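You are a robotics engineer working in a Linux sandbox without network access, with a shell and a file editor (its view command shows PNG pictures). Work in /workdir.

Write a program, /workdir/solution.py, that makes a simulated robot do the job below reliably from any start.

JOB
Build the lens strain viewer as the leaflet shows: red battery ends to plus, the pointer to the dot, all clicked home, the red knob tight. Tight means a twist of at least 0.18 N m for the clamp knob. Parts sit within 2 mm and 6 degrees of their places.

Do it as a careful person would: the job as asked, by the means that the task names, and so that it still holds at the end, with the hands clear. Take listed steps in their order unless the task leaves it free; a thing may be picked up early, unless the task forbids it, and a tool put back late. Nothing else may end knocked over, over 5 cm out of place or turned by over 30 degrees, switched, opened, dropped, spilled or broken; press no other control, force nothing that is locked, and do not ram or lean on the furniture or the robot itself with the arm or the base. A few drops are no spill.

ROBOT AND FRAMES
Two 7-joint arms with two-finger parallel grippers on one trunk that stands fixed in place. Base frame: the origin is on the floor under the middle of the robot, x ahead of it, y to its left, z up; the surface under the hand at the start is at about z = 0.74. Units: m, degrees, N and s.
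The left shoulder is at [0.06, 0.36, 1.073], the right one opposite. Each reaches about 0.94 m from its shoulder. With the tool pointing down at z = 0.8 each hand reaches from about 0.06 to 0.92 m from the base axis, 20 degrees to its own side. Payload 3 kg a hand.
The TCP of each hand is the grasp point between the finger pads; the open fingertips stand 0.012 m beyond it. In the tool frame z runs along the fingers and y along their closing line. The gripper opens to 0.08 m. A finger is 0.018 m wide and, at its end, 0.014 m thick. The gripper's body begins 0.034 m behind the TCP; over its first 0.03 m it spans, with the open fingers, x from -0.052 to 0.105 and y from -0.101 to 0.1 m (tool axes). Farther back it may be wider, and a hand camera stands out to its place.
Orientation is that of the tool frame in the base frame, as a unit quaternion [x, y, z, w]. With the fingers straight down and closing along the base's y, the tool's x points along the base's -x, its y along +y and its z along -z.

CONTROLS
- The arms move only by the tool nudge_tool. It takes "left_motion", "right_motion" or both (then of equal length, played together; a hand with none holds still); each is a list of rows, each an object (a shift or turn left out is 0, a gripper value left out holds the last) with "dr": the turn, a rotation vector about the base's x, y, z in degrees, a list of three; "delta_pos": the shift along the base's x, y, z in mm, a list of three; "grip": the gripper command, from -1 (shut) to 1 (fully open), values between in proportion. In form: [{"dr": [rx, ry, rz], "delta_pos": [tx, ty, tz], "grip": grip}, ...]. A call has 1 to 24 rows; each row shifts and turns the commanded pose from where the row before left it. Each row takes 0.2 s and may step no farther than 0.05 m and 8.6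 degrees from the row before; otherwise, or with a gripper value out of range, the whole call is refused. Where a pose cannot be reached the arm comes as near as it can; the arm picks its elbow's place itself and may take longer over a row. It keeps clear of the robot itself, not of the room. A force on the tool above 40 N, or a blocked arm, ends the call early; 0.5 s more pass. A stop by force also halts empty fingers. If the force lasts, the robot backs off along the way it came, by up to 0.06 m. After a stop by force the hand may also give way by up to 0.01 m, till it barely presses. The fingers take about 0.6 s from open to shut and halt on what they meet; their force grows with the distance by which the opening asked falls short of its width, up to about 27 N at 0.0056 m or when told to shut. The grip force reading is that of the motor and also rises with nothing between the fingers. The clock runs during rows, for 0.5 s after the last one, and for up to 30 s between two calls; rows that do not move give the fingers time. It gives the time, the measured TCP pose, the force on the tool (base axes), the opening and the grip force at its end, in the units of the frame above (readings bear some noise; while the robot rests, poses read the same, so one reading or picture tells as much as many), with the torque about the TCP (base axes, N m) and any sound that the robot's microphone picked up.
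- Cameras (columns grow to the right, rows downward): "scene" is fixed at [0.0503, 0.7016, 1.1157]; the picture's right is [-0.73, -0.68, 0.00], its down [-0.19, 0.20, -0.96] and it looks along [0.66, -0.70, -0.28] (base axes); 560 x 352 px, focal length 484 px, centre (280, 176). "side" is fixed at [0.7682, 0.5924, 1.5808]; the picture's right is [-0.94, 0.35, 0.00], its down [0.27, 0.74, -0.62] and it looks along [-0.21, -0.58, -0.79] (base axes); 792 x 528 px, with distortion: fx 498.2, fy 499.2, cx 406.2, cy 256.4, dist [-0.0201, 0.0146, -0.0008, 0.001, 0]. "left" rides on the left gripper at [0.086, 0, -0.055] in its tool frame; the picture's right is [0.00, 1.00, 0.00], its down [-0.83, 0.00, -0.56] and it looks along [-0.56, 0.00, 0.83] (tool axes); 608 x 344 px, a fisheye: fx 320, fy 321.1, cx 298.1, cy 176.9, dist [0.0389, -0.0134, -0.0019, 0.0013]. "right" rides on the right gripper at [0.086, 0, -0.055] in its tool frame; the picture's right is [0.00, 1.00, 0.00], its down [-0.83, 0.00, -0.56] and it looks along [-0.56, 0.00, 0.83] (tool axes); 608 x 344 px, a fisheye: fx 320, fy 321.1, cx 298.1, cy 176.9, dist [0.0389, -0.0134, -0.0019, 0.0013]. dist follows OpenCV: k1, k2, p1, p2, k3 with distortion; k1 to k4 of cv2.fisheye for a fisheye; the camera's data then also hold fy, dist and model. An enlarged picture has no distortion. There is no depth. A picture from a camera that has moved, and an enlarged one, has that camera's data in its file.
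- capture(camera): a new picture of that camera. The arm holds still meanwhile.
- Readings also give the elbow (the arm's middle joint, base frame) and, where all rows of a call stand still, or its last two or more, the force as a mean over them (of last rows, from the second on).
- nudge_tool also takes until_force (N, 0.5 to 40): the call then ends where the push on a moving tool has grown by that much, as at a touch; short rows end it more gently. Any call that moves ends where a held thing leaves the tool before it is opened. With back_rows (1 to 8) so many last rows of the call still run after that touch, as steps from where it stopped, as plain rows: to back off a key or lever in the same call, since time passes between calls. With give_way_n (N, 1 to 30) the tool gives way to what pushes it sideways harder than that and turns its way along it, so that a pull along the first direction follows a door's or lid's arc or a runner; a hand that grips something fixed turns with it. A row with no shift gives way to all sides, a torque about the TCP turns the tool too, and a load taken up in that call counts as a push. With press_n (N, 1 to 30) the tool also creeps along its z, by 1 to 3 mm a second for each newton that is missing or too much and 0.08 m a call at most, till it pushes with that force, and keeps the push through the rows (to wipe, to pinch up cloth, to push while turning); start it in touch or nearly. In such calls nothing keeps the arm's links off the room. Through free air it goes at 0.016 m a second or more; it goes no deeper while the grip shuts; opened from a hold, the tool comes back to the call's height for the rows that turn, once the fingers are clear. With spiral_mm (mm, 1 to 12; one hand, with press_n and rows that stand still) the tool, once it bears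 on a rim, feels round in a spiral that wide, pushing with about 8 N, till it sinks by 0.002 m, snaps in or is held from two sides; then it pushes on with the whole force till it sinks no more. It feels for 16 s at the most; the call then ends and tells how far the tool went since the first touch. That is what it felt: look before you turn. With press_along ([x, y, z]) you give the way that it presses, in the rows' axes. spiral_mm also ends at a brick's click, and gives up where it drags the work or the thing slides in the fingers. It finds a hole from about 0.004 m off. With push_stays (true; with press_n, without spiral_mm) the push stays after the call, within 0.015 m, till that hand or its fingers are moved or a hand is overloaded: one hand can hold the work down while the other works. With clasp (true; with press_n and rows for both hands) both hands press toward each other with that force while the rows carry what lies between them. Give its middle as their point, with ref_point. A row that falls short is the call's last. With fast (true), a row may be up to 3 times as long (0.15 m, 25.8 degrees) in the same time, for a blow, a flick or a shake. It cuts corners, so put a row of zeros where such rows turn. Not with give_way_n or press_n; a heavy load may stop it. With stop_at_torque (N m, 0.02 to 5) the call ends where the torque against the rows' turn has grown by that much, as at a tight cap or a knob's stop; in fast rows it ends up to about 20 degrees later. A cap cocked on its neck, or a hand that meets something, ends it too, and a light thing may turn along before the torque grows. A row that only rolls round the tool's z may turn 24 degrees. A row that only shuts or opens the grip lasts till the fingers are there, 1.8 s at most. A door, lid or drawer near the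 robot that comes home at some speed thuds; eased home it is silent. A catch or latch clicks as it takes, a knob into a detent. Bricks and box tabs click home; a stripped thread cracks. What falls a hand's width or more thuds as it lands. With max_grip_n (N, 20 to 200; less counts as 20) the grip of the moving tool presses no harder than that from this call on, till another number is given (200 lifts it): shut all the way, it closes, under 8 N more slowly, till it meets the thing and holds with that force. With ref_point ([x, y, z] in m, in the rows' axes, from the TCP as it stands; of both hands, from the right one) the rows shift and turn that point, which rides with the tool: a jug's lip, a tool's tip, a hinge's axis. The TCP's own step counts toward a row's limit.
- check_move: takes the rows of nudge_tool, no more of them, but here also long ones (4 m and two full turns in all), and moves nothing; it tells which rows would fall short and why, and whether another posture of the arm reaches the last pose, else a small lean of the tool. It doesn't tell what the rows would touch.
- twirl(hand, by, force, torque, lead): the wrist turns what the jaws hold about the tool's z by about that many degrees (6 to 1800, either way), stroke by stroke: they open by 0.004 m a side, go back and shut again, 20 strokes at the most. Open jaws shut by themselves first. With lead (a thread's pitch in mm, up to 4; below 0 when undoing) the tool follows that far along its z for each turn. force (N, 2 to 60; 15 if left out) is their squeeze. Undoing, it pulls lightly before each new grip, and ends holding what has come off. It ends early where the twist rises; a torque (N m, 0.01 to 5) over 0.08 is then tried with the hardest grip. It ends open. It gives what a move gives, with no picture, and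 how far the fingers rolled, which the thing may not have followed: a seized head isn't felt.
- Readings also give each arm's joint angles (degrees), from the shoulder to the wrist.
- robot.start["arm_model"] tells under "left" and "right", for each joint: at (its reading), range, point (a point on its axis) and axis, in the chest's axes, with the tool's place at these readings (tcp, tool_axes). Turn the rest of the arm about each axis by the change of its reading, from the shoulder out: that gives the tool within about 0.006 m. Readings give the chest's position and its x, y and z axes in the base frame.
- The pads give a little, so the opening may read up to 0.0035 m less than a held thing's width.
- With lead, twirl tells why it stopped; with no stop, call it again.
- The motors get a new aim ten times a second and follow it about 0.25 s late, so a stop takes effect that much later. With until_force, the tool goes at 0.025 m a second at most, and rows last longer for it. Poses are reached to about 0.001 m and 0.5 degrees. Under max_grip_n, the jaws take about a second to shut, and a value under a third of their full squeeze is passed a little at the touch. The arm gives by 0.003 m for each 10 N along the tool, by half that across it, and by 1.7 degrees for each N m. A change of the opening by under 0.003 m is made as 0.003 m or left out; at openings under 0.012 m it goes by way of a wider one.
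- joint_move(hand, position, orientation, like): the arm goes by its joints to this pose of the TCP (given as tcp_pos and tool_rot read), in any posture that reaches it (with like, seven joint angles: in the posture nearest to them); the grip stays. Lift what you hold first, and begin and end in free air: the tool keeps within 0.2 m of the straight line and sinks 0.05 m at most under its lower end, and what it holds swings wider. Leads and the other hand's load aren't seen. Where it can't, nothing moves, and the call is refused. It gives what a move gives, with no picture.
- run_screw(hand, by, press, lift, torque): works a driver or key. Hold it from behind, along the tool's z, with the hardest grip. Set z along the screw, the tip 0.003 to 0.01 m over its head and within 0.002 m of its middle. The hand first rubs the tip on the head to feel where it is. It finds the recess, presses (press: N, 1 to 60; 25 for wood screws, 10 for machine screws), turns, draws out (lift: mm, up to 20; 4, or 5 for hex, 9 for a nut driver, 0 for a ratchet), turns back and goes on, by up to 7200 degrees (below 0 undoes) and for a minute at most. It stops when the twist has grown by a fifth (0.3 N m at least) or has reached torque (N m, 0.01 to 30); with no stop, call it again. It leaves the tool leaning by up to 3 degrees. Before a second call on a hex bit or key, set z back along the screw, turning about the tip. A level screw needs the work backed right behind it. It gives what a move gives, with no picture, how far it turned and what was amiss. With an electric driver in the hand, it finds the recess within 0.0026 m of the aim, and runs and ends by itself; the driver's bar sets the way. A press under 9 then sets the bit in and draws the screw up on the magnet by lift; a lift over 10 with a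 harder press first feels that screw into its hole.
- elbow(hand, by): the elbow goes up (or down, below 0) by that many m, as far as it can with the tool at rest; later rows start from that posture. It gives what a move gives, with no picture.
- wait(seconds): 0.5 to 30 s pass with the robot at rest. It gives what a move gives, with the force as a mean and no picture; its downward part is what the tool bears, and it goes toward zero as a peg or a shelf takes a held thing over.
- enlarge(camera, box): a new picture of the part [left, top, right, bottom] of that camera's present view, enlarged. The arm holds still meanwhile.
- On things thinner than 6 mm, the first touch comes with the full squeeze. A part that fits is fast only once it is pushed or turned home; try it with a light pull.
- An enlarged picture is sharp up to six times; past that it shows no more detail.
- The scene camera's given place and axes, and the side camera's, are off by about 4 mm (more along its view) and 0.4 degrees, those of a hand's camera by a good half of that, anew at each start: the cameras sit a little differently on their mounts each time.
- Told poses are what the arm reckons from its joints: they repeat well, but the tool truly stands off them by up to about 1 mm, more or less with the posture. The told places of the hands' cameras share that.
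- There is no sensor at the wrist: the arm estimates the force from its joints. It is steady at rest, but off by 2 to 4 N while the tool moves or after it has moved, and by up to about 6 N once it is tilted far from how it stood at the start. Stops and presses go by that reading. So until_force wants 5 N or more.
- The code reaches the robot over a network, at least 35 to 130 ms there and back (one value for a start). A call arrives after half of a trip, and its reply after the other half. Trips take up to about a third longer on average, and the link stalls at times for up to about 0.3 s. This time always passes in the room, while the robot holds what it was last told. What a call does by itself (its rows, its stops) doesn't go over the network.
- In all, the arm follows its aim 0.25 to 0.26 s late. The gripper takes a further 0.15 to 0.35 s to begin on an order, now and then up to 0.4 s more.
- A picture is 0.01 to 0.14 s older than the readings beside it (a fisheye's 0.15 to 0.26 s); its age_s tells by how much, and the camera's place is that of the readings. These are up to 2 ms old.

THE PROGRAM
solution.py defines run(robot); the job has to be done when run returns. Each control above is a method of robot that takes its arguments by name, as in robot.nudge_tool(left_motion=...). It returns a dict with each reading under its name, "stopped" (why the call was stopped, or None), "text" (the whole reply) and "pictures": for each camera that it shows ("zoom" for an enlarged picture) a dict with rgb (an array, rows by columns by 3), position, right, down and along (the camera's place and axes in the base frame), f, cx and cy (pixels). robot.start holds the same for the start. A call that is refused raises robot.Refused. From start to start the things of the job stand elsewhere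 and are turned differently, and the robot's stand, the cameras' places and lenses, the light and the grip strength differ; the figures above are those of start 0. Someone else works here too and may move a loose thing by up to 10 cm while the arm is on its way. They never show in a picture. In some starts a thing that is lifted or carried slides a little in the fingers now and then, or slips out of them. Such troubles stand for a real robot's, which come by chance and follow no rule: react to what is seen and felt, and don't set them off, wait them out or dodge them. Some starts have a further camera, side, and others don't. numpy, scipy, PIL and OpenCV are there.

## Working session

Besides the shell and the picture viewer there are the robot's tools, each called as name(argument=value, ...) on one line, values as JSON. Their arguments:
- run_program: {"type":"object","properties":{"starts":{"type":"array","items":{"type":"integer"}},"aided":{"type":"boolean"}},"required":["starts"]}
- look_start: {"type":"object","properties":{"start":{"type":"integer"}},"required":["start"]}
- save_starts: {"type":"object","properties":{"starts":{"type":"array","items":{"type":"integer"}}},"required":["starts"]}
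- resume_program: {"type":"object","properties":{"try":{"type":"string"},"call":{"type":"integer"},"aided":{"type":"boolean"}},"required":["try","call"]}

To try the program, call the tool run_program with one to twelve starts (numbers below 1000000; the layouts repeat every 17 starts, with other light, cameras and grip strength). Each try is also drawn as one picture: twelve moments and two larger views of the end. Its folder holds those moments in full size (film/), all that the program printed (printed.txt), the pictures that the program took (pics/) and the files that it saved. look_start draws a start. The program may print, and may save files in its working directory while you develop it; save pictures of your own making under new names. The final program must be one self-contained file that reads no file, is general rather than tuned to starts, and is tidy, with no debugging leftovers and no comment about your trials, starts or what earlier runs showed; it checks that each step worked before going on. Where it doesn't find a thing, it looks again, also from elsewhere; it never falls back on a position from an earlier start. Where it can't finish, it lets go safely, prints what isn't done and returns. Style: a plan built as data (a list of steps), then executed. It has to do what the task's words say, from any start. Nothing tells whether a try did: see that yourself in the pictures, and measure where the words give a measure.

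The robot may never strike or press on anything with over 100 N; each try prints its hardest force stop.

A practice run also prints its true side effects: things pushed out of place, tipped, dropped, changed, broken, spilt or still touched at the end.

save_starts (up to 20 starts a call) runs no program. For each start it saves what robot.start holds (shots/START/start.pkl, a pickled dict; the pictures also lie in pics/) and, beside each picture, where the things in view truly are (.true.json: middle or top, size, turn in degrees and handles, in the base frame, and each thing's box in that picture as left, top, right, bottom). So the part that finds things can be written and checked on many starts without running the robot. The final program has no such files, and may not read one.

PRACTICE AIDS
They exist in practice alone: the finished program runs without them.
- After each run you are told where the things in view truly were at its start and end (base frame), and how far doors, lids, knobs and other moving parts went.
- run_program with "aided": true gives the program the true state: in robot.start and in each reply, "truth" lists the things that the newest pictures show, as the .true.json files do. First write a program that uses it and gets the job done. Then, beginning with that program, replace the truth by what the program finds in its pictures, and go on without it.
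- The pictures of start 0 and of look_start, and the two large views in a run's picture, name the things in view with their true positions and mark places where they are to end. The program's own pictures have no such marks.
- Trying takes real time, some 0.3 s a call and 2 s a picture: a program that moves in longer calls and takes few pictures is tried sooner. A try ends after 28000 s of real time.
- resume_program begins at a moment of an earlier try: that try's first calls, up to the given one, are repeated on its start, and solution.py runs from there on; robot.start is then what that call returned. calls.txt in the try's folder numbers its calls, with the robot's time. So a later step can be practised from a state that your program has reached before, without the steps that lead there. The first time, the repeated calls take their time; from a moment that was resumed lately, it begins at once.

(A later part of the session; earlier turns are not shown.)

```bash
cd /workdir && ls && wc -l src/*.py && cat src/j_scout.py
```

```text
dev
log.txt
pics
runs
shots
solution.py
src
start0
   259 src/a_geom.py
    78 src/b_models.py
    32 src/c_hand.py
   208 src/d_vision.py
    71 src/e_kinds.py
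   294 src/f_find.py
   246 src/g_arm.py
   115 src/h_room.py
   250 src/i_grip.py
   213 src/j_scout.py
   326 src/k_build.py
    45 src/l_plan.py
  2137 total


# ---------------------------------------------------------------- looking round

# Big parts come first, so that a small one of the same colour is not taken for a piece of them.
SEARCH_ORDER = ("column", "filter arm", "cover", "battery 1", "battery 2", "eyepiece", "teal ring", "yellow ring",
                "diffuser cup", "clamp knob", "lamp", "dimmer knob")


class Scout:
    """Moves the arms, one at a time, and keeps the record of the room up to date with their cameras."""

    def __init__(self, robot):
        self.link, self.room = Link(robot), Room()
        self.arms = [Arm(self.link, side) for side in ("left", "right")]
        self.parked, self.calibrated = set(), set()
        self.last_seen, self.heading_known = {}, False

    def travel(self, arm, goal):
        first, last, ends = self.room.route(arm, goal)
        if apart(first, arm.aim)[0] > 0.5:
            arm.move([first], 25)
        stages = int(np.abs(ends[1] - ends[0])[:6].max() / 60) + 1
        for joints in np.linspace(*ends, stages + 1)[1:-1]:
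            arm.swing(joints, arm.chain.forward(joints)[0])
        arm.swing(ends[1], last)
        if apart(last, goal)[0] > 0.5:
            arm.move([goal], 5, until_force=12)
        arm.rest(1)

    def park(self, *but):
        for arm in self.arms:
            if arm not in but and arm not in self.parked:
                self.travel(arm, upright((450, 380 * arm.out, 1200)))
                self.parked.add(arm)

    def go(self, arm, goal):
        self.park(arm)
        self.parked.discard(arm)
        self.travel(arm, goal)

    def arms_for(self, point):
        """The arms, first the one on whose side of the housing the point lies."""
        return self.arms if point[1] > self.room.place("housing")[1, 3] else self.arms[::-1]

    def look_round(self, arm, point, distance, radius, count, *but, **options):
        """Gives views of a point from different sides, one after the other."""
        for tool in self.room.vantages(arm, point, distance, count, *but, **options):
            self.go(arm, tool)
            yield arm.look(point, radius)

    def look_from_above(self, arm, point, yaw, pitch):
        """A wide view of the table round a point, or None if the arm can't get there."""
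        tool = looking_at(point, 400, yaw * arm.out, pitch)
        if self.room.posture(arm, tool) is None or self.room.hand_space(tool, 80) < 13:
            return None
        self.go(arm, tool)
        return arm.look(point, 270)

    def fit_housing(self, views, hiding=()):
        """Moves the housing's record onto views that show it about where it was; tells whether they do.

        The second try leaves out the battery bay, which a fallen part may hide.
        """
        T = self.room.place("housing")
        for fallen, least in (([], 0.55), ([(OVER_BAY, T)], 0.6)):
            match = fit_about(HOUSING, T, views, 5, 0.8, (5, 3, 1.5, 0.8, 0.4), (5, 5, 0.05, 0.01, 0.01, 3),
                              others=[*self.room.bodies("housing"), *hiding, *fallen])
            if match.share > least:
                self.room.put_housing(match.T)
                return True
        return False

    def calibrate(self, arm, views):
        """Works out how the camera sits on its mount, and the housing's pose, from views of the housing."""
        housing = self.room.place("housing")
        matches = [(view, fit_about(HOUSING, housing, [view], 6, 0.85, (8, 5, 3, 1.5, 0.8, 0.5))) for view in views]
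        matches = [(view, match) for view, match in matches if match.share > 0.72]
        if len(matches) < 3:
            return False

        def placed(x):
            return housing @ shift(*x[6:9]) @ turn(Z, x[9])

        def misses(x):
            each = [untwist(inverse(placed(x)) @ view.T @ twist(x[:6]) @ inverse(view.T) @ match.T)
                    for view, match in matches]
            return np.r_[(each / np.array([0.3, 0.3, 0.3, 0.1, 0.1, 0.07])).ravel(),
                         x[:6] / [2, 2, 2.5, 0.25, 0.25, 0.25], x[8] / 0.5]

        x = least_squares(misses, np.zeros(10)).x
        arm.mount = twist(x[:6])
        self.calibrated.add(arm)
        self.room.put_housing(placed(x))
        return True

    def seek_housing(self, arm):
        """Finds the housing anew, from afar and then from close by; gives the wide view."""
        for x, yaw in ((600, -60), (540, -100), (660, -30), (600, -140)):
            view = self.look_from_above(arm, np.array([x, 0, TABLE_HEIGHT + 20]), yaw, 5)
            T = view and find_housing([view], self.room.riders())
            if T is not None:
                self.room.put_housing(T)
            if view is None or "housing" not in self.room.things:
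                continue
            point = self.room.place("housing")[:3, 3]
            if arm in self.calibrated:
                if self.fit_housing(list(self.look_round(arm, point, 230, 125, 2, "housing"))):
                    return view
            elif self.calibrate(arm, list(self.look_round(arm, point, 210, 125, 4, "housing"))):
                view.T = view.T @ arm.mount
                return view
        raise Trouble("the housing is not in sight")

    def survey(self, turned=0):
        """Looks over the whole table and records anew all that is loose."""
        room, views = self.room, []
        for arm, board, shape in zip(self.arms, ("left board", "right board"), (LEFT_BOARD, RIGHT_BOARD)):
            views.append(self.seek_housing(arm))
            side = shift(*room.place("housing")[:3, 3] + (-10, 290 * arm.out, -18))
            wide = [self.look_from_above(arm, side[:3, 3], yaw + turned, pitch)
                    for yaw, pitch in ((0, 8), (-90, 18), (-180, 18))]
            wide = [view for view in wide if view]
            around = room.place(board) if board in room.things else shift(-25, 0, -8) @ side
            T = find_board(wide, shape, around) if wide else None
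            if T is not None:
                room.things[board] = (shape, T)
            views += wide
        if "leaflet" not in room.things:
            T = find_leaflet(views, room.place("housing") @ shift(200, 0, -38))
            room.things.update({} if T is None else {"leaflet": (LEAFLET, T)})
            room.area = table_outline(views)
        loose = [name for name in SEARCH_ORDER if name not in room.built]
        for name in loose:
            room.things.pop(name, None)
        ratings = {name: self.spot(name, views, [20]) for name in loose}
        for name in loose:
            if ratings[name] < SURE:
                self.spot(name, views, [48, 75, 102, 130], ratings[name])

    def spot(self, name, views, heights, least=LIKELY):
        """Seeks a part in wide views, with its middle at about these heights over the table; gives the best rating.

        A find is recorded if it rates above `least`. The tall column counts as standing in its holder unless it is seen
        elsewhere, so that the arms keep off there.
        """
        room, kind, bodies = self.room, kind_of(name), self.room.bodies(name)
        if kind.shape is COLUMN and "left board" in room.things and name not in room.things:
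            held = room.place("left board") @ shift(70, -80, 2.3)
            match = fit_about(COLUMN, held, views, 3, 0.6, (2, 1, 0.6), (2, 2, 1, 0.5, 0.5, 1), others=bodies)
            room.things[name] = (COLUMN, match.T)
            if match.share > 0.45:
                return SURE
        places = (site for height in heights for site in sites(views, kind, bodies, room.area, height))
        rating, match = seek(views, kind, bodies, places)
        if rating > least:
            room.things[name] = (kind.shape, match.T)
        return max(rating, least)

    def look_about(self, name):
        """Seeks a part round and below the place where it was last seen."""
        if name not in self.last_seen:
            return
        point = np.r_[self.last_seen[name][:2], TABLE_HEIGHT + 20]
        for arm in self.arms_for(point):
            views = list(self.look_round(arm, point, 310, 170, 3, pitches=(14, 0, 26)))
            if views:
                self.spot(name, views, np.arange(20, max(90, self.last_seen[name][2] - TABLE_HEIGHT + 15), 27))
                return

    def inspect(self, name):
        """Fits a loose part from close by; gives the views, or None if it is not where the record has it."""
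        room, kind = self.room, kind_of(name)
        point, views, bodies = room.middle(name), [], room.bodies(name)
        upright_lamp = kind.shape is LAMP and room.place(name)[2, 2] > 0.5
        self.last_seen[name] = point
        for arm in self.arms_for(point):
            for view in self.look_round(arm, point, 150 + 1.2 * kind.shape.reach, kind.shape.reach + 25, 4 - len(views),
                                        name, pitches=(-36, -28, -20, -5) if upright_lamp else (0, -14, 16)):
                views.append(view)
                if len(views) < 2:
                    continue
                match = settle(views, kind, [room.place(name)], bodies)
                if match.share < 0.8:
                    rating, other = seek(views, kind, bodies, [point])
                    match = other if rating > LIKELY and other.surplus > match.surplus else match
                if match.share < 0.4:
                    del room.things[name]
                    return None
                T = self.key(views, kind, match.T, bodies)
                room.things[name] = (kind.shape, match.T if T is None else T)
                self.heading_known = T is not None
                if match.share > (0.75, 0.65, 0.5)[len(views) - 2] and (self.heading_known or len(views) == 4):
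                    return views
        del room.things[name]
        return None

    def key(self, views, kind, T, bodies):
        """The pose of a loose part, turned as its pointer or its pins lie; None if that can't be told."""
        if kind.shape is LAMP and "right board" in self.room.things:
            holder = self.room.place("right board") @ shift(-85, 85, 8)
            if apart(holder, T)[0] < 4 and T[2, 2] > 0.98:
                return frame(T[:3, 3], T[:3, 2], holder[:3, 0])
        return keyed(views, kind, T, bodies) if T[2, 2] > 0.4 else T

    def locate(self, name):
        """Makes sure of a loose part's pose, with ever wider searches; gives close views of it."""
        for search in (lambda: None, lambda: self.look_about(name), self.survey, lambda: self.survey(-40)):
            search()
            views = name in self.room.things and self.inspect(name)
            if views:
                return views
        raise Lost(f"the {name} is nowhere in sight")
```

```bash
cd /workdir && cat src/k_build.py src/l_plan.py
```

```text
# ---------------------------------------------------------------- handling the parts

class Builder(Scout):
    """Carries out the steps of the plan."""

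    def __init__(self, robot):
        super().__init__(robot)
        self.fast = set()

    def seat(self, step):
        return self.room.place(step.on) @ step.seat

    def build(self, step):
        """Does a step, and starts it again after a trouble; tells whether it is done."""
        self.room.lain, self.room.tried = [], []
        for _ in range(8):
            try:
                if self.room.area is None:
                    self.survey()
                arm, hold = self.fetch(step)
                self.insert(arm, step, inverse(self.seat(step)) @ hold.goal)
                return True
            except Trouble as trouble:
                print(f"{step.part}: {trouble}")
                for arm in self.arms:
                    self.free_hand(arm)
                if isinstance(trouble, Lost):
                    break
        return False

    def free_hand(self, arm):
        """Lifts a hand clear and sets down what it holds: on a free spot, or failing that right below."""
        for way_out in (self.put_aside, self.put_below):
            if arm.load and not arm.holds:
                self.last_seen[arm.load.name], arm.load = arm.tool[:3, 3], None
            try:
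                return way_out(arm)
            except Trouble as trouble:
                print(f"while freeing the {arm.side} hand: {trouble}")

    def put_aside(self, arm):
        if arm not in self.parked:
            arm.aim = arm.tool
            arm.feel(35 * Z, 15, 5)
        if arm.load:
            errand = Freeing(self.room, arm, arm.load.name, arm.tool[:3, 3])
            goal = errand.goal(inverse(arm.load.T), arm.load.width, -1)[1]
            if goal is None:
                raise Trouble("there is no free spot")
            self.set_down(arm, goal)

    def put_below(self, arm):
        if arm.load:
            arm.feel((TABLE_HEIGHT - arm.tool[2, 3]) * Z, 8, 5)
            self.let_go(arm)

    # ---- taking a part

    def fetch(self, step):
        """Takes a part with a grip that can build it in. Where it lies badly, it is first set down better."""
        for moves in range(5):
            if any(arm.load for arm in self.arms):
                raise Lost("a hand is not free")
            views = self.locate(step.part)
            errand, hold = self.choose(step, moves)
            self.pick(errand, hold, views)
            if isinstance(errand, Building):
                return errand.arm, hold
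            self.set_down(errand.arm, hold.goal)
        raise Trouble("it does not come to lie so that it can be built in")

    def choose(self, step, moves):
        """The errand to do next with a part, and the hold for it."""
        room, name, seat = self.room, step.part, self.seat(step)
        kind, point = kind_of(name), room.middle(name)
        room.lain.append(room.place(name))
        leans = (0, 0) if step.finish == "screw" else (24 if moves < 3 and kind.shape is not COLUMN else 48, 48)
        errands = []
        for arm in self.arms_for(point):
            errands += [Building(room, arm, name, seat, leans[0]), Moving(room, arm, name, point),
                        Building(room, arm, name, seat, leans[1])]
        if kind.shape is LAMP and not self.heading_known:
            errands = [errand for errand in errands if not isinstance(errand, Building)]
        if kind.rests == (0,) and room.place(name)[2, 2] < 0.7:
            errands += [Tipping(room, arm, name, point) for arm in self.arms_for(point)]
        errands += [Freeing(room, arm, name, point) for arm in self.arms_for(point)]
        for margin, errand in product((1, -0.3), errands):
            hold = choose_hold(errand, margin)
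            if hold:
                room.tried.append(room.place(name) @ hold.grip)
                return errand, hold
        self.survey()
        raise Trouble("no hand can get at it")

    def pick(self, errand, hold, views):
        room, arm, name = self.room, errand.arm, errand.name
        shape, T = room.things[name]
        way = way_in(T @ hold.grip)
        arm.open_to(hold.opening)
        self.go(arm, shift(*-40 * way) @ T @ hold.grip)
        view = arm.look(room.middle(name), shape.reach + 12)
        check, match = (fit(shape, T, each, (1.5, 0.8, 0.4), (2, 2, 2, 3, 3, 3), others=room.bodies(name))
                        for each in ([view], [view, *views]))
        if check.share < 0.45 and check.surplus < -10:
            raise Trouble("it is no longer where it was")
        tool = match.T @ hold.grip
        arm.trim(shift(*-40 * way) @ tool, 0.4)
        if arm.feel(40 * way, 8, 4):
            if (tool[:3, 3] - arm.tool[:3, 3]) @ way > 3:
                arm.feel(-40 * way, 15, 5)
                self.survey()
                raise Trouble("the hand met something on its way down")
            arm.slide(-0.8 * way)
        shut = arm.open_to(0)
        arm.rest()
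        least = 6 if isinstance(errand, (Freeing, Tipping)) else hold.width - 4.5
        if not (shut and least < arm.gap < hold.width + 2):
            arm.open_to(hold.opening)
            raise Trouble("the fingers did not close on it as planned")
        del room.things[name]
        arm.load = Load(name, shape, inverse(hold.grip), arm.gap + 0.7)
        if arm.feel(25 * Z, 14, 4):
            self.let_go(arm)
            raise Trouble("it does not come free")

    def sight_load(self, arm):
        """Measures how the part lies in the fingers; tells whether that worked."""
        load, kind = arm.load, kind_of(arm.load.name)
        view = arm.look(apply(arm.tool @ load.T, load.shape.middle), load.shape.reach + 10)
        slips = [shift(x, 0, z + 6) @ turn(Y, a) @ shift(z=-6)
                 for x, z, a in product((0, -5, 5), (0, -3, 4, 8), (0, -12, 12, -24, 24))]
        match = likeliest([view], kind, [view.tool @ slip @ load.T for slip in slips], self.room.bodies(),
                          (2, 0.4, 2, 0.7, 5, 1), view.tool)
        if match.share < 0.55 or paintwork([view], kind, match.T, self.room.bodies()) < -0.45:
            return False
        T = keyed([view], kind, match.T, []) if kind.shape is DIMMER else None
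        spin = 0 if T is None else heading((inverse(match.T) @ T)[:3, 0])
        arm.load = load._replace(T=inverse(view.tool) @ match.T @ turn(Z, spin if abs(spin) > 3 else 0.3 * spin))
        return True

    def let_go(self, arm):
        """Opens the fingers as far as there is space, records the part and lifts the hand off it."""
        load, tool = arm.load, arm.tool
        plays = (play for play in (16, 12, 8, 5) if self.room.hand_space(tool, load.width + play) > 2)
        arm.load = None
        arm.open_to(load.width + next(plays, 3.5))
        arm.rest(3)
        self.room.things[load.name] = (load.shape, tool @ load.T)
        arm.aim = arm.tool
        arm.feel(-32 * way_in(tool), 12, 5)

    def set_down(self, arm, goal):
        self.go(arm, shift(z=22) @ goal @ inverse(arm.load.T))
        self.sight_load(arm)
        tool = shift(z=22) @ goal @ inverse(arm.load.T)
        if self.room.hand_space(shift(z=-21) @ tool, arm.gap) > 0:
            arm.move([tool], 5)
        if arm.feel(-34 * Z, 6):
            arm.slide(0.5 * Z)
        self.let_go(arm)

    # ---- building it in

    def insert(self, arm, step, spin):
        """Puts the held part into its seat, turned by `spin` about its own z."""
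        self.approach(arm, step, spin)
        keyed_part = step.finish == "click" and kind_of(step.part).round and step.seat[2, 2] > 0.9
        for attempt, twisted in enumerate((0, 0, 9, -9, 18, -18) if keyed_part else (0, 0, 0, 0)):
            goal = self.sight_seat(arm, step, spin) @ turn(Z, twisted)
            clicks = self.link.clicks
            if self.lower(arm, step, goal, feeling=attempt > 0):
                done = {"click": self.click_in, "rest": self.rest_in, "screw": self.screw_on}[step.finish]
                if done(arm, step, goal, clicks):
                    return self.confirm(arm, step, goal)
            self.draw_out(arm, step, goal)
        raise Trouble("it does not go into its seat")

    def draw_out(self, arm, step, goal):
        """Lifts the part off its seat again, and makes sure that nothing comes along with it."""
        arm.aim = arm.tool
        arm.feel((step.entry + 10 - self.height(arm, goal)) * Z, 15, 3)
        if not self.sight_support(arm, step):
            self.put_below(arm)
            raise Trouble(f"the {step.on} did not stay in its place")

    def approach(self, arm, step, spin):
        """Brings the part high over its seat and makes sure of the housing from there."""
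        for _ in range(3):
            self.go(arm, shift(z=step.entry + 60) @ self.seat(step) @ spin @ inverse(arm.load.T))
            view = arm.look(self.room.place("housing")[:3, 3], 125)
            held = (arm.load.shape, view.tool @ arm.load.T)
            if self.fit_housing([view], [held]):
                if step.on == "filter arm":
                    self.fit_swivel(view, held)
                return
            self.seek_housing(arm)
        raise Trouble("the housing does not show under the hand")

    def fit_swivel(self, view, held):
        """Measures how far the knob has dragged the filter arm round, within its play on the column."""
        T, others = self.room.place("filter arm"), [*self.room.bodies("filter arm"), held]
        matches = [fit(ARM, T @ turn(Z, a), [view], (2.5, 1.5, 0.8, 0.4), (0.5, 0.5, 0.5, 0.02, 0.02, 3), others=others)
                   for a in (0, -3, 3)]
        self.room.correct("filter arm", max(matches, key=lambda match: match.share).T)

    def sight_seat(self, arm, step, spin):
        """Holds the part just over its seat, looks at both, and gives the pose at which the part is to end."""
        room = self.room
        for _ in range(3):
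            before = arm.load.T
            tool = self.seat(step) @ spin @ inverse(before)
            if room.hand_space(tool, arm.gap) < -1 or room.posture(arm, tool) is None \
                    or (step.finish == "screw" and angle(tool[:3, 2], -Z) > 3):
                raise Trouble("the hand can't bring it home with this grip")
            heights = step.entry + np.arange(12, 61, 3)
            height = next((h for h in heights if room.load_space(arm, shift(z=h) @ tool) > 10), heights[-1])
            stop = arm.follow([shift(z=height) @ tool], 8, until_force=10)
            if stop:
                raise Trouble(f"the hand was stopped over its seat: {stop}")
            arm.rest(1)
            if not self.sight_load(arm):
                raise Trouble("it does not show well in the fingers")
            distance, turned = apart(before, arm.load.T)
            if distance > 5 or turned > 6:
                continue
            if self.sight_support(arm, step):
                return self.seat(step) @ spin
            self.approach(arm, step, spin)
        raise Trouble(f"the {step.on} does not show well under it")

    def sight_support(self, arm, step):
        """Measures anew the thing that is to take the held part; tells whether it shows about where it was."""
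        view = arm.look(self.seat(step)[:3, 3], 90)
        shape, T = self.room.things[step.on]
        match = fit(shape, T, [view], (2.5, 1.5, 0.8, 0.4), (2, 2, 0.5, 0.02, 0.02, 1),
                    others=[*self.room.bodies(step.on), (arm.load.shape, view.tool @ arm.load.T)])
        if match.share > 0.5:
            self.room.correct(step.on, match.T)
        return match.share > 0.5

    @staticmethod
    def height(arm, goal):
        """How far the held part is above its goal."""
        return (arm.tool @ arm.load.T)[2, 3] - goal[2, 3]

    def lower(self, arm, step, goal, feeling):
        """Lowers the part by way of its lead-in till it touches; tells whether its seat has taken it."""
        seat, before = pose(goal[:3, 3], self.room.place(step.on)[:3, :3]), arm.aim
        for offset in step.lead or [shift(z=step.entry + 2.5)]:
            tool = seat @ offset @ inverse(seat) @ goal @ inverse(arm.load.T)
            if arm.follow([tool @ inverse(before) @ arm.aim], 3, until_force=8) or arm.tool[2, 3] > tool[2, 3] + 2.5:
                return False
            arm.trim(tool, free=Z)
            before = tool
        arm.feel(-(step.entry + 4) * Z)
        if feeling and not step.lead and self.height(arm, goal) > step.bite:
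            arm.nudge([STILL] * 4, press_n=9, spiral_mm=3, press_along=[0, 0, -1])
            arm.aim = arm.tool
        return self.height(arm, goal) <= step.bite

    def click_in(self, arm, step, goal, clicks):
        """Pushes the part till it clicks: held in the fingers, and failing that with the fingertips on its top."""
        def clicked():
            return self.link.clicks > clicks

        if not arm.press(clicked) and self.sight_load(arm) and not close_to(arm.tool @ arm.load.T, goal, 4.5, 8):
            return False
        self.let_go(arm)
        if not clicked():
            shape, T = self.room.things[step.part]
            top = np.r_[self.room.middle(step.part)[:2], apply(T, shape.points)[:, 2].max()]
            arm.open_to(0)
            arm.move([frame(top + 30 * Z, -Z, arm.tool[:3, 0])], 10)
            arm.feel(-24 * Z)
            arm.press(clicked)
            arm.feel(32 * Z, 12, 5)
        if clicked():
            self.fast.add(step.part)
        else:
            print(f"{step.part}: pressed in fully, but no click was heard")
        return True

    def rest_in(self, arm, step, goal, clicks):
        if not arm.press(lambda: self.height(arm, goal) < 1.2):
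            return False
        self.let_go(arm)
        return True

    def screw_on(self, arm, step, goal, clicks):
        """Runs the knob down till the twist rises at the thread's end, as told by the turns made or by the height."""
        load, arm.load = arm.load, None
        self.fast.add(step.part)
        self.room.things[step.part] = (load.shape, goal)
        tight, turns = False, 0
        for _ in range(6):
            reply = self.link.call("twirl", hand=arm.side, by=900, force=15, torque=KNOB_TORQUE, lead=THREAD_PITCH)
            arm.aim, turns = arm.tool, turns + abs(reply["fingers rolled"]) / 360
            down = turns > THREAD_TURNS - 1 or (arm.tool @ load.T)[2, 3] - goal[2, 3] < 1.5
            tight = down and "torque asked" in str(reply["stopped"])
            if tight:
                break
        arm.feel(32 * Z, 12, 5)
        if not tight:
            raise Lost("it does not come tight")
        return True

    def confirm(self, arm, step, goal):
        """Makes sure by pictures that the part sits where it should, and records it as built in."""
        room, kind, fast = self.room, kind_of(step.part), step.part in self.fast
        point, doubtful = apply(goal, kind.shape.middle), step.finish == "click" and not fast
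        tipped = [shift(*point + 6 * Z) @ turn(axis, a) @ shift(*-point) for axis, a in product((X, Y), (-18, 18))]

        def sits(views, T):
            starts = [T] + [tip @ T for tip in tipped if doubtful]
            match = likeliest(views, kind, starts, room.bodies(step.part), (2, 2, 2, 3, 3, 3))
            return match.share > 0.5 and close_to(match.T, T, *((4, 9) if fast else (2.5, 5)))

        if doubtful or not sits([arm.look(point, kind.shape.reach + 15)], goal):
            views = list(self.look_round(arm, point, 200, 110, 2 + doubtful, step.part))
            self.fit_housing(views)
            if not sits(views, self.seat(step)):
                raise (Lost if fast else Trouble)("it does not sit in its seat")
        room.things[step.part] = (kind.shape, self.seat(step))
        room.built.append(step.part)


# ---------------------------------------------------------------- the plan, in the leaflet's order

KNOB_TORQUE = 0.27  # N m, with a margin over the 0.18 asked for, since the wrist's reading is rough
THREAD_PITCH, THREAD_TURNS = 1.0, 6


def wall_end_first(side):
    """A battery's way in: its outer end dips in and goes against the wall, so that the other clears the divider."""
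    return [shift(0, side * outward, height) @ turn(X, -side * tilt)
            for outward, height, tilt in ((-1, 25, 6), (-1, 14.5, 6), (0.9, 14.5, 6), (0.7, 11.5, 0))]


# on: the thing that takes the part. seat: the part's pose in that thing's frame. entry: how far over the seat the two
# begin to fit closely. bite: from how far over the seat the part is surely guided. finish: how it goes home.
# lead: the shifts and turns off the seat, in that thing's axes, by which it goes in, unless it goes straight down.
Step = namedtuple("Step", "part on seat entry bite finish lead", defaults=[()])
PLAN = [
    Step("battery 1", "housing", frame((-37, -28.5, -12.5), -Y), 19.5, 9, "click", wall_end_first(-1)),
    Step("battery 2", "housing", frame((-37, 28.5, -12.5), -Y), 19.5, 9, "click", wall_end_first(1)),
    Step("cover", "housing", shift(-37, 0, -3.3) @ turn(Z, 90), 3.3, 2.4, "click"),
    Step("dimmer knob", "housing", shift(33, -66, -0.3) @ turn(Z, 180), 9, 6, "click"),
    Step("lamp", "housing", shift(31, 0, 7.6), 7.8, 6.7, "click"),
    Step("diffuser cup", "housing", shift(31), 7.7, 5, "rest"),
    Step("teal ring", "diffuser cup", shift(z=19), 9, 6, "rest"),
    Step("column", "housing", shift(31, 68, -16.4), 16.4, 12, "click"),
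    Step("filter arm", "column", shift(z=96.2) @ turn(Z, -90), 23, 18, "rest"),
    Step("clamp knob", "column", shift(z=120.2), 15, 10, "screw"),
    Step("yellow ring", "filter arm", shift(68, 0, 2), 8, 5, "rest"),
    Step("eyepiece", "yellow ring", shift(z=12), 7, 4, "rest"),
]


def run(robot):
    builder = Builder(robot)
    for number, step in enumerate(PLAN):
        if not builder.build(step):
            print("Not done:", ", ".join(left.part for left in PLAN[number:]))
            break
        print(f"{step.part}: built in")
    try:
        builder.park()
    except Trouble as trouble:
        print(f"The hands are not back at rest: {trouble}")
```

```bash
cd /workdir && cat src/f_find.py src/e_kinds.py
```

```text
# ---------------------------------------------------------------- finding things in pictures

def grid(xs, ys, zs):
    return np.stack(np.meshgrid(xs, ys, zs, indexing="ij"), -1).reshape(-1, 3)


def outline(half_x, half_y, z, count=6):
    """Points on a level rectangle."""
    points = grid(np.linspace(-half_x, half_x, count), np.linspace(-half_y, half_y, count), [z])
    return points[(np.abs(points[:, :2]) > (half_x - 1, half_y - 1)).any(1)]


def sweep(views, probes, around, spans, turned):
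    """Gives level poses near `around`, with their scores, at which the probes agree with the views, the best first.

    A probe is a colour, a sign and the points where that colour is to show, or not to show.
    """
    def agreement(places, yaw):
        total = 0
        for colour, sign, points in probes:
            points = places[:, None] + apply(turn(Z, yaw), points)
            hits = sum(view.read((2 * view.colours()[colour] - 1) * view.colours()["seen"], points) for view in views)
            seen = sum(view.read(view.colours()["seen"], points) for view in views)
            total = total + sign * (hits / (seen + 0.2)).mean(1)
        return total / len(probes)

    def peaks(place, yaw, spans, turned, step, turn_step):
        places = place + grid(*(np.arange(-span, span + 1, step) for span in spans), [0])
        yaws = yaw + np.arange(-turned, turned + 0.1, turn_step)
        scores = np.array([agreement(places, each) for each in yaws])
        while scores.max() > -1:
            k, j = np.unravel_index(scores.argmax(), scores.shape)
            yield places[j], yaws[k], scores[k, j]
            scores[np.outer(np.abs(wrap(yaws - yaws[k])) < 13, np.linalg.norm(places - places[j], axis=1) < 45)] = -1

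    for place, yaw, _ in peaks(around[:3, 3], heading(around[:3, 0]), spans, turned, 10, 6):
        place, yaw, score = next(peaks(place, yaw, (9, 9), 6, 2, 1.5))
        yield shift(*place) @ turn(Z, yaw), score


def likeness(view, kind, bodies, site=None):
    """A map that is 1 on the part's colours, -1 on the ground, and 0 where known bodies leave the matter open."""
    maps = view.colours()
    own = np.max([maps[colour] for colour in kind.colours], 0)
    ground = np.max([maps[colour] for colour in {"table", "wood", "white"} - kind.colours], 0)
    blind = view.cover(bodies, kind.colours | {"any"})
    if site is not None:
        around = site + np.r_[outline(kind.shape.reach / 2, kind.shape.reach / 2, 0, 3), np.zeros((1, 3))]
        standing = [body for body in bodies if body[0] not in (LEFT_BOARD, RIGHT_BOARD)]
        blind |= view.cover([body for body in standing if not in_sight(around, view.eye, [body], -2).all()])
    seen = maps["seen"] * (1 - cv2.dilate(blind, np.ones((5, 5), np.uint8)))
    return (own - ground) * seen, seen


def sites(views, kind, bodies, area, height, count=4):
    """The places at a height over a polygon of the table where most of the part's colour lies."""
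    low, step = area.min(0) - 20, 3
    xs, ys = (np.arange(a, b, step) for a, b in zip(low, area.max(0) + 20))
    ground = grid(xs, ys, [TABLE_HEIGHT + height]).reshape(len(xs), len(ys), 3)
    own, seen = 0, 0
    for view in views:
        like, open_to_view = likeness(view, kind, bodies)
        own, seen = own + view.read(np.maximum(like, 0), ground), seen + view.read(open_to_view, ground)
    inside = cv2.fillConvexPoly(np.zeros(own.shape, np.uint8), ((area - low) / step)[:, ::-1].astype(np.int32), 1)
    own = (own / (seen + 0.5)) ** 2 * cv2.dilate(inside, np.ones((7, 7), np.uint8))
    spread = kind.shape.reach / 2 / step
    density = cv2.GaussianBlur(own, (0, 0), spread) - 0.7 * cv2.GaussianBlur(own, (0, 0), 2 * spread)
    peaks = (density == cv2.dilate(density, np.ones((7, 7), np.uint8))) & (density > 0.01)
    return ground[peaks][np.argsort(-density[peaks])[:count]]


class Window:
    """A view's likeness map round a site, redrawn on a plane that faces the camera, to try outlines on."""

    def __init__(self, view, kind, bodies, site, leeway):
        self.kind, self.eye, self.plane = kind, view.eye, frame(site, site - view.eye)
        self.pitch = kind.shape.reach / 22
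        self.half, self.slack = 30, int(np.ceil(1.5 * leeway / self.pitch))
        ticks = np.arange(-self.half - self.slack, self.half + self.slack + 1) * self.pitch
        points = apply(self.plane, grid(ticks, ticks, [0])).reshape(len(ticks), len(ticks), 3).swapaxes(0, 1)
        like, seen = likeness(view, kind, bodies, site)
        blur = max(0.4 * self.pitch * view.scale(site), 0.5)
        self.like = view.read(cv2.GaussianBlur(like, (0, 0), blur), points)
        self.weight = view.read(seen, points)[self.slack:-self.slack, self.slack:-self.slack].mean()

    def draw(self, canvas, points, value):
        p, eye = apply(inverse(self.plane), points), apply(inverse(self.plane), self.eye)
        pixels = p[:, :2] * eye[2] / (eye[2] - p[:, 2:]) / self.pitch + self.half
        cv2.fillConvexPoly(canvas, cv2.convexHull((pixels * 8).astype(np.int32)), value, cv2.LINE_8, 3)

    def scores(self, T, shifts):
        """How well the part's outline at the pose fits, for each shift of that pose."""
        body = np.zeros((2 * self.half + 1,) * 2, np.float32)
        for colour, piece in self.kind.shape.pieces:
            if colour:
                self.draw(body, apply(T, piece), 1)
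        body = cv2.blur(body, (2, 2), anchor=(0, 0)) * cv2.blur(body, (2, 2))
        template = 2 * body - cv2.dilate(body, np.ones((7, 7), np.uint8))
        for x, z, radius in self.kind.hollows:
            middle = apply(T, (x, 0, z))
            if ((self.eye - middle) @ T[:3, 2] > 0) == (z > 0):
                self.draw(template, apply(T, mark(disc(radius), x, 0, z)), 0)
        match = cv2.matchTemplate(self.like, template, cv2.TM_CCORR) / np.abs(template).sum()
        at = (shifts @ self.plane[:3, :2] / self.pitch + self.slack).astype(np.float32)
        return cv2.remap(match, at[None, :, 0], at[None, :, 1], cv2.INTER_LINEAR)[0]


def outlines_at(site, views, kind, bodies, leeway=14):
    """The poses near a site at which the part's outline fits the views, best first, with their scores."""
    windows = [Window(view, kind, bodies, site, leeway) for view in views if view.holds(view.project(site))]
    windows = sorted((w for w in windows if w.weight > 0.3), key=lambda w: -w.weight)[:4]
    if not windows:
        return []
    weight = max(sum(w.weight for w in windows), 1.2)

    def best(axes, shifts):
        T = shift(*site) @ axes @ shift(*-kind.shape.middle)
        lowest = min(apply(T, piece)[:, 2].min() for _, piece in kind.shape.pieces) + shifts[:, 2]
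        scores = sum(w.scores(T, shifts) for w in windows) / weight - 0.03 * np.maximum(TABLE_HEIGHT - 1 - lowest, 0)
        return scores.max(), axes, shifts[scores.argmax()]

    ticks = np.arange(-leeway, leeway + 1, 2.0)
    everywhere = grid(ticks, ticks, ticks)
    found = sorted((best(axes, everywhere) for axes in kind.poses), key=lambda f: -f[0])
    chosen = []
    for score, axes, by in found:
        alike = [angle(axes[:3, 2], other[:3, 2]) if kind.round else apart(axes, other)[1] for _, other, _ in chosen]
        if min(alike, default=180) > 30 and score > found[0][0] - 0.12 and len(chosen) < 4:
            chosen.append((score, axes, by))
    near, refined = grid(*[np.arange(-3, 3.1, 0.75)] * 3), []
    for _, axes, by in chosen:
        turns = grid((-6, 0, 6), (-6, 0, 6), [0] if kind.round else (-3, 0, 3))
        score, axes, by = max((best(axes @ twist(np.r_[0, 0, 0, v]), by + near) for v in turns), key=lambda f: f[0])
        refined.append((shift(*site + by) @ axes @ shift(*-kind.shape.middle), score))
    return sorted(refined, key=lambda f: -f[1])


def stripe(views, T, z, bodies):
    """The heading and contrast of the brightest radial stripe on a face of the dimmer knob; None if not in sight."""
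    middle, out = apply(T, (0, 0, z)), T[:3, 2] * (1 if z else -1)
    views = [view for view in views if angle(view.eye - middle, out) < 82 and view.holds(view.project(middle), 20)
             and in_sight(middle[None] + out, view.eye, bodies + view.hand)[0]]
    if not views:
        return None

    def light(view, points):
        return view.sample(view.project(apply(T, points))).mean(2)

    along, across, headings = np.arange(3, 9.5, 0.5), np.arange(-3, 3.05, 0.1), np.arange(0, 360, 2.0)
    spokes = np.stack([apply(turn(Z, a), grid(along, [0], [z])) for a in headings])
    shine = np.mean([light(view, spokes) for view in views], 0)
    shine = np.quantile(shine - np.median(shine, 0), 0.3, axis=1)
    found = headings[cv2.GaussianBlur(np.tile(shine, 3), (0, 0), 3).ravel()[180:360].argmax()]
    band = apply(turn(Z, found), grid(along, across, [z])).reshape(len(along), len(across), 3)
    slopes, strengths = [], []
    for view, side in product(views, (1, -1)):
        rise = side * np.gradient(light(view, band), axis=1)
        weights = np.maximum(rise - 0.6 * rise.max(1, keepdims=True), 1e-9)
        slopes.append(theilslopes(weights @ across / weights.sum(1), along)[0])
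        strengths.append(rise.max(1).min() ** 2 + 1e-9)
    return found + np.degrees(np.arctan(np.average(slopes, weights=strengths))), shine.max()


def pins(views, T, bodies):
    """The heading of the lamp's pins, or None. They are measured against its body in each view on its own."""
    places = [fit(LAMP, T, [view], (1.2, 0.6, 0.4), (1, 1, 1, 0.1, 0.1, 0.1), others=bodies).T for view in views]
    matches = [fit(PINS, turn(Z, a), views, (1.2, 0.6, 0.4), (0.05, 0.05, 0.3, 0.1, 0.1, 10),
                   others=[(LAMP, T), *bodies], riding=places) for a in range(0, 180, 15)]
    best = max(matches, key=lambda match: match.surplus)
    return heading(best.T[:3, 0]) if best.surplus > 8 else None


def keyed(views, kind, T, bodies):
    """The pose turned about its z so that the pointer or the pins lie as the views show; None if they don't show."""
    spin = 0
    if kind.shape is DIMMER:
        found = stripe(views, T, 16.2, bodies)
        spin = found[0] if found and found[1] > 0.1 else None
    elif kind.shape is LAMP:
        spin = pins(views, T, bodies)
    return None if spin is None else T @ turn(Z, spin)


def paintwork(views, kind, T, bodies):
    """From -1 to 1, how well a part of two colours shows them where the pose has them."""
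    votes = [0.0]
    for solid in kind.shape.solids[:2] if len(kind.colours) > 1 else ():
        other, = kind.colours - {solid.colour}
        points = apply(T, solid.surface(2))
        for view in views:
            shown = points[in_sight(points, view.eye, [(kind.shape, T), *bodies, *view.hand], -0.1)]
            if len(shown) > 8:
                votes.append(view.read(view.colours()[solid.colour] - 3 * view.colours()[other], shown[None]).mean())
    return np.clip(np.mean(votes), -1, 1)


def right_way_up(views, kind, T, bodies):
    """From -1 to 1, how well the stripe, the pins or the colours agree with the end that the pose has on top."""
    if kind.shape is DIMMER:
        faces = [(sign, stripe(views, T, z, bodies)) for sign, z in ((1, 16), (-1, 0))]
        return np.clip(sum(sign * (2 * ramp(face[1], 0.08, 0.2) - 1) for sign, face in faces if face), -1, 1)
    near = [view for view in views if np.linalg.norm(view.eye - T[:3, 3]) < 220]
    pinned = kind.shape is LAMP and len(near) > 0 and pins(near, T, bodies) is not None
    return 0.7 * paintwork(views, kind, T, bodies) + 0.3 if pinned else paintwork(views, kind, T, bodies)


def likeliest(views, kind, starts, bodies, leeway, axes=None):
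    """The best fit from several starts close to each other, of which the first is the expected one."""
    matches = [fit(kind.shape, T, views, (2.5, 1.5, 0.8, 0.4), leeway, axes, bodies) for T in starts]
    return max(matches, key=lambda m: m.share + m.surplus / 1000 + 0.4 * paintwork(views, kind, m.T, bodies)
               + 0.12 * (m is matches[0]))


def settle(views, kind, starts, bodies, widths=(4, 2.5, 1.5, 0.8, 0.5)):
    """Fits the part from each start, and from the best fits turned over, which look much the same; gives the best."""
    def fitted(T):
        match = fit(kind.shape, T, views, widths, (6, 6, 6, 12, 12, 12), others=bodies)
        sunk = apply(match.T, kind.shape.points)[:, 2].min() < TABLE_HEIGHT - 7
        return Match(match.T, 0.0, -abs(match.surplus) - 100) if sunk else match

    waist = kind.shape.middle[2] if kind.round else kind.shape.solids[0].profile[:, 1].mean()
    over = shift(z=2 * waist) @ turn(X, 180)
    matches = sorted(map(fitted, starts), key=lambda m: -m.surplus)[:2]
    turned = [fitted(match.T @ over) for match in matches]
    matches += [*turned, fitted(max(turned, key=lambda m: m.surplus).T @ over)]
    most = max(abs(match.surplus) for match in matches) + 1e-6
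    return max(matches, key=lambda m: m.surplus / most + 0.4 * right_way_up(views, kind, m.T, bodies))


LIKELY, SURE = 0.95, 1.45


def seek(views, kind, bodies, places):
    """The best fit of the part at any of the places, with its rating by outline and edges, from 0 to 2."""
    middle, rated = kind.shape.middle, [(0, None)]
    for site in places:
        outlines = outlines_at(site, views, kind, bodies)
        if not outlines or outlines[0][1] < 0.25:
            continue
        there = shift(*apply(outlines[0][0], middle))
        tilts = [turn(Z, yaw) @ turn(Y, tilt) for tilt in (24, 50, 90) for yaw in range(0, 360, 60)]
        usual = [there @ turn(Y, kind.rests[0]) @ shift(*-middle)] * kind.round
        match = settle(views, kind, [T for T, _ in outlines] + usual, bodies)
        if kind.round and match.share < 0.75 and outlines[0][1] > 0.5:
            match = settle(views, kind, [match.T] + [there @ tilt @ shift(*-middle) for tilt in tilts], bodies)
        if match.share > 0.45:
            rated.append((outlines[0][1] + match.share, match))
        if rated[-1][0] > SURE:
            break
    return max(rated, key=lambda r: r[0])


BOARD_PROBES = [("wood", 1, outline(116, 116, 0, 8)), ("wood", -1, outline(137, 137, -12, 8))]
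LEAFLET_PROBES = [("grey", 1, apply(turn(Y, 27), grid([0], np.linspace(-200, 200, 11), (8, 40)))),
                  ("table", 1, grid([-12], np.linspace(-200, 200, 11), [0])),
                  ("grey", 1, apply(turn(Y, 27), grid([0], (-203, 203), (8, 25, 45)))),
                  ("table", 1, grid((-5, 5), (-222, 222), [0]))]


def find_housing(views, riders):
    """The housing's pose, or None. The riders are the bodies built onto it, in its frame."""
    rim = outline(61, 80, 0)
    probes = [("white", 1, rim[clearance(rim + 3 * Z, riders) > 3]), ("white", -1, outline(86, 107, -22))]
    probes += [("dark", 1, apply(at, outline(53, 22, 6))) for shape, at in riders if shape is COVER]
    best = Match(None, 0.6, 0)
    for T, score in islice(sweep(views, probes, shift(600, 0, TABLE_HEIGHT + 38), (260, 260), 180), 8):
        if score < 0.3 or best.share > 0.82:
            break
        match = fit_about(HOUSING, T, views, 6, 0.85, (8, 5, 3, 1.5), (9, 9, 4, 1, 1, 5),
                          others=[(shape, T @ at) for shape, at in riders])
        best = max(best, match, key=lambda m: m.share)
    return None if best.T is None else shift(*best.T[:2, 3], TABLE_HEIGHT + 38) @ turn(Z, heading(best.T[:3, 0]))


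def find_board(views, shape, around):
    T, score = next(sweep(views, BOARD_PROBES, around, (130, 130), 42))
    return fit_about(shape, T, views, 4, 0.66, (3, 1.5, 0.8), (9, 9, 0.1, 0.01, 0.01, 5)).T if score > 0.4 else None


def find_leaflet(views, around):
    T, score = next(sweep(views, LEAFLET_PROBES, around, (120, 220), 36))
    return T if score > 0.3 else None


def table_outline(views):
    """The convex outline of as much of the green table as the views show."""
    corners = []
    for view in views:
        green = cv2.erode(np.uint8(view.colours()["table"] * view.colours()["seen"] > 0.7), np.ones((9, 9), np.uint8))
        patches, _ = cv2.findContours(green, cv2.RETR_EXTERNAL, cv2.CHAIN_APPROX_SIMPLE)
        corners += [view.on_level(p[:, 0], TABLE_HEIGHT)[:, :2] for p in patches if cv2.contourArea(p) > 8000]
    return cv2.convexHull(np.concatenate(corners).astype(np.float32))[:, 0]


# ---------------------------------------------------------------- what is known of each part beforehand

def facings(count):
    """Poses whose z axes cover the sphere, the upright ones first, each with a level y axis."""
    k = np.arange(count) + 0.5
    tilts, yaws = np.degrees(np.arccos(1 - 2 * k / count)), 137.508 * k
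    return [np.eye(4), turn(Y, 180)] + [turn(Z, yaw) @ turn(Y, tilt) for yaw, tilt in zip(yaws, tilts)]


def spun(period, leans, step=8):
    """Poses of a flat or long thing, at any heading."""
    return [turn(Z, yaw) @ lean for lean in leans for yaw in np.arange(0, period, step)]


# The fingers close across a part's z axis, on a point that lies `depth` beyond the TCP.
# A grasp with a price under 20 may build the part in; the others serve only to move it.
Grasp = namedtuple("Grasp", "point width depth price")


def grasps(width, depth, prices):
    """Grasps on the axis, at the heights for which prices are given."""
    return [Grasp((0, 0, height), width, depth, price) for height, price in prices.items()]


@dataclass
class Kind:
    name: str
    shape: Shape
    poses: list            # how it may lie, for the search in the pictures
    grasps: list
    spin: float = 15       # the turn about z from one closing line to the next
    period: float = 0      # the turn about z after which it fits its seat again; 0 for any
    rests: tuple = (0, 90)  # the tilts of z at which it can be set down, best first
    hollows: tuple = ()    # (x, z, radius) of openings, through which anything may show

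    @property
    def round(self):
        return self.spin < 90

    @property
    def colours(self):
        return {solid.colour for solid in self.shape.solids} - {None, "any"}


ANY_WAY = facings(150)
FLAT = [np.eye(4), turn(X, 20), turn(X, -20)]
FALLEN = [turn(Y, 10) @ turn(X, 180), turn(Y, -11) @ turn(X, 90), turn(Y, -11) @ turn(X, -90),
          turn(Y, -25), turn(Y, -50), turn(Y, 25)]
KINDS = {kind.name: kind for kind in (
    Kind("battery", BATTERY, spun(180, [turn(Y, tilt) for tilt in (90, 72, 108, 55, 125)]) + [np.eye(4)],
         grasps(14.5, 7.5, {0: 0, 4: 8, -4: 8, 10: 20, -10: 20, 17: 28, -17: 28}), rests=(90,)),
    Kind("cover", COVER, spun(180, FLAT + [turn(Y, 12), turn(Y, -12)], 6),
         [Grasp((x, 0, 13.5), 8, 6, abs(x)) for x in (0, -12, 12)], 180, 180, (0,)),
    Kind("dimmer knob", DIMMER, ANY_WAY, grasps(24, 6, {9: 0, 12: 8, 6: 20}), period=360),
    Kind("lamp", LAMP, ANY_WAY, grasps(26, 6, {8: 0, 10.5: 8, 4.5: 20}), period=180),
    Kind("diffuser cup", CUP, ANY_WAY, grasps(46, 6, {16: 0, 21: 8, 9: 20})),
    Kind("teal ring", TEAL, ANY_WAY, grasps(55, 6, {8: 0, 10.5: 8, 4: 20}), hollows=((0, 13, 20), (0, 0, 21))),
    Kind("column", COLUMN, spun(90, [np.eye(4)]) + spun(360, [turn(Y, 88)], 5),
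         grasps(10, 6, {107: 0}) + grasps(16, 6, {70: 15}), 90, 90, (90,)),
    Kind("filter arm", ARM, spun(360, FLAT + FALLEN), grasps(25.2, 6, {17: 0}), 180, 360, (0,),
         ((68, 0, 22), (68, 10, 22))),
    Kind("clamp knob", CLAMP, ANY_WAY, grasps(28, 6, {10: 0, 12.5: 8, 7.5: 20})),
    Kind("yellow ring", YELLOW, ANY_WAY, grasps(52, 6, {15.5: 0, 17: 8, 11: 20}), hollows=((0, 19, 18), (0, 0, 18))),
    Kind("eyepiece", EYEPIECE, ANY_WAY, grasps(48, 3, {27.5: 0}) + grasps(44, 6, {14: 20}),
         hollows=((0, 19, 15), (0, 0, 14))))}


def kind_of(name):
    return KINDS[name.rstrip(" 12")]
```

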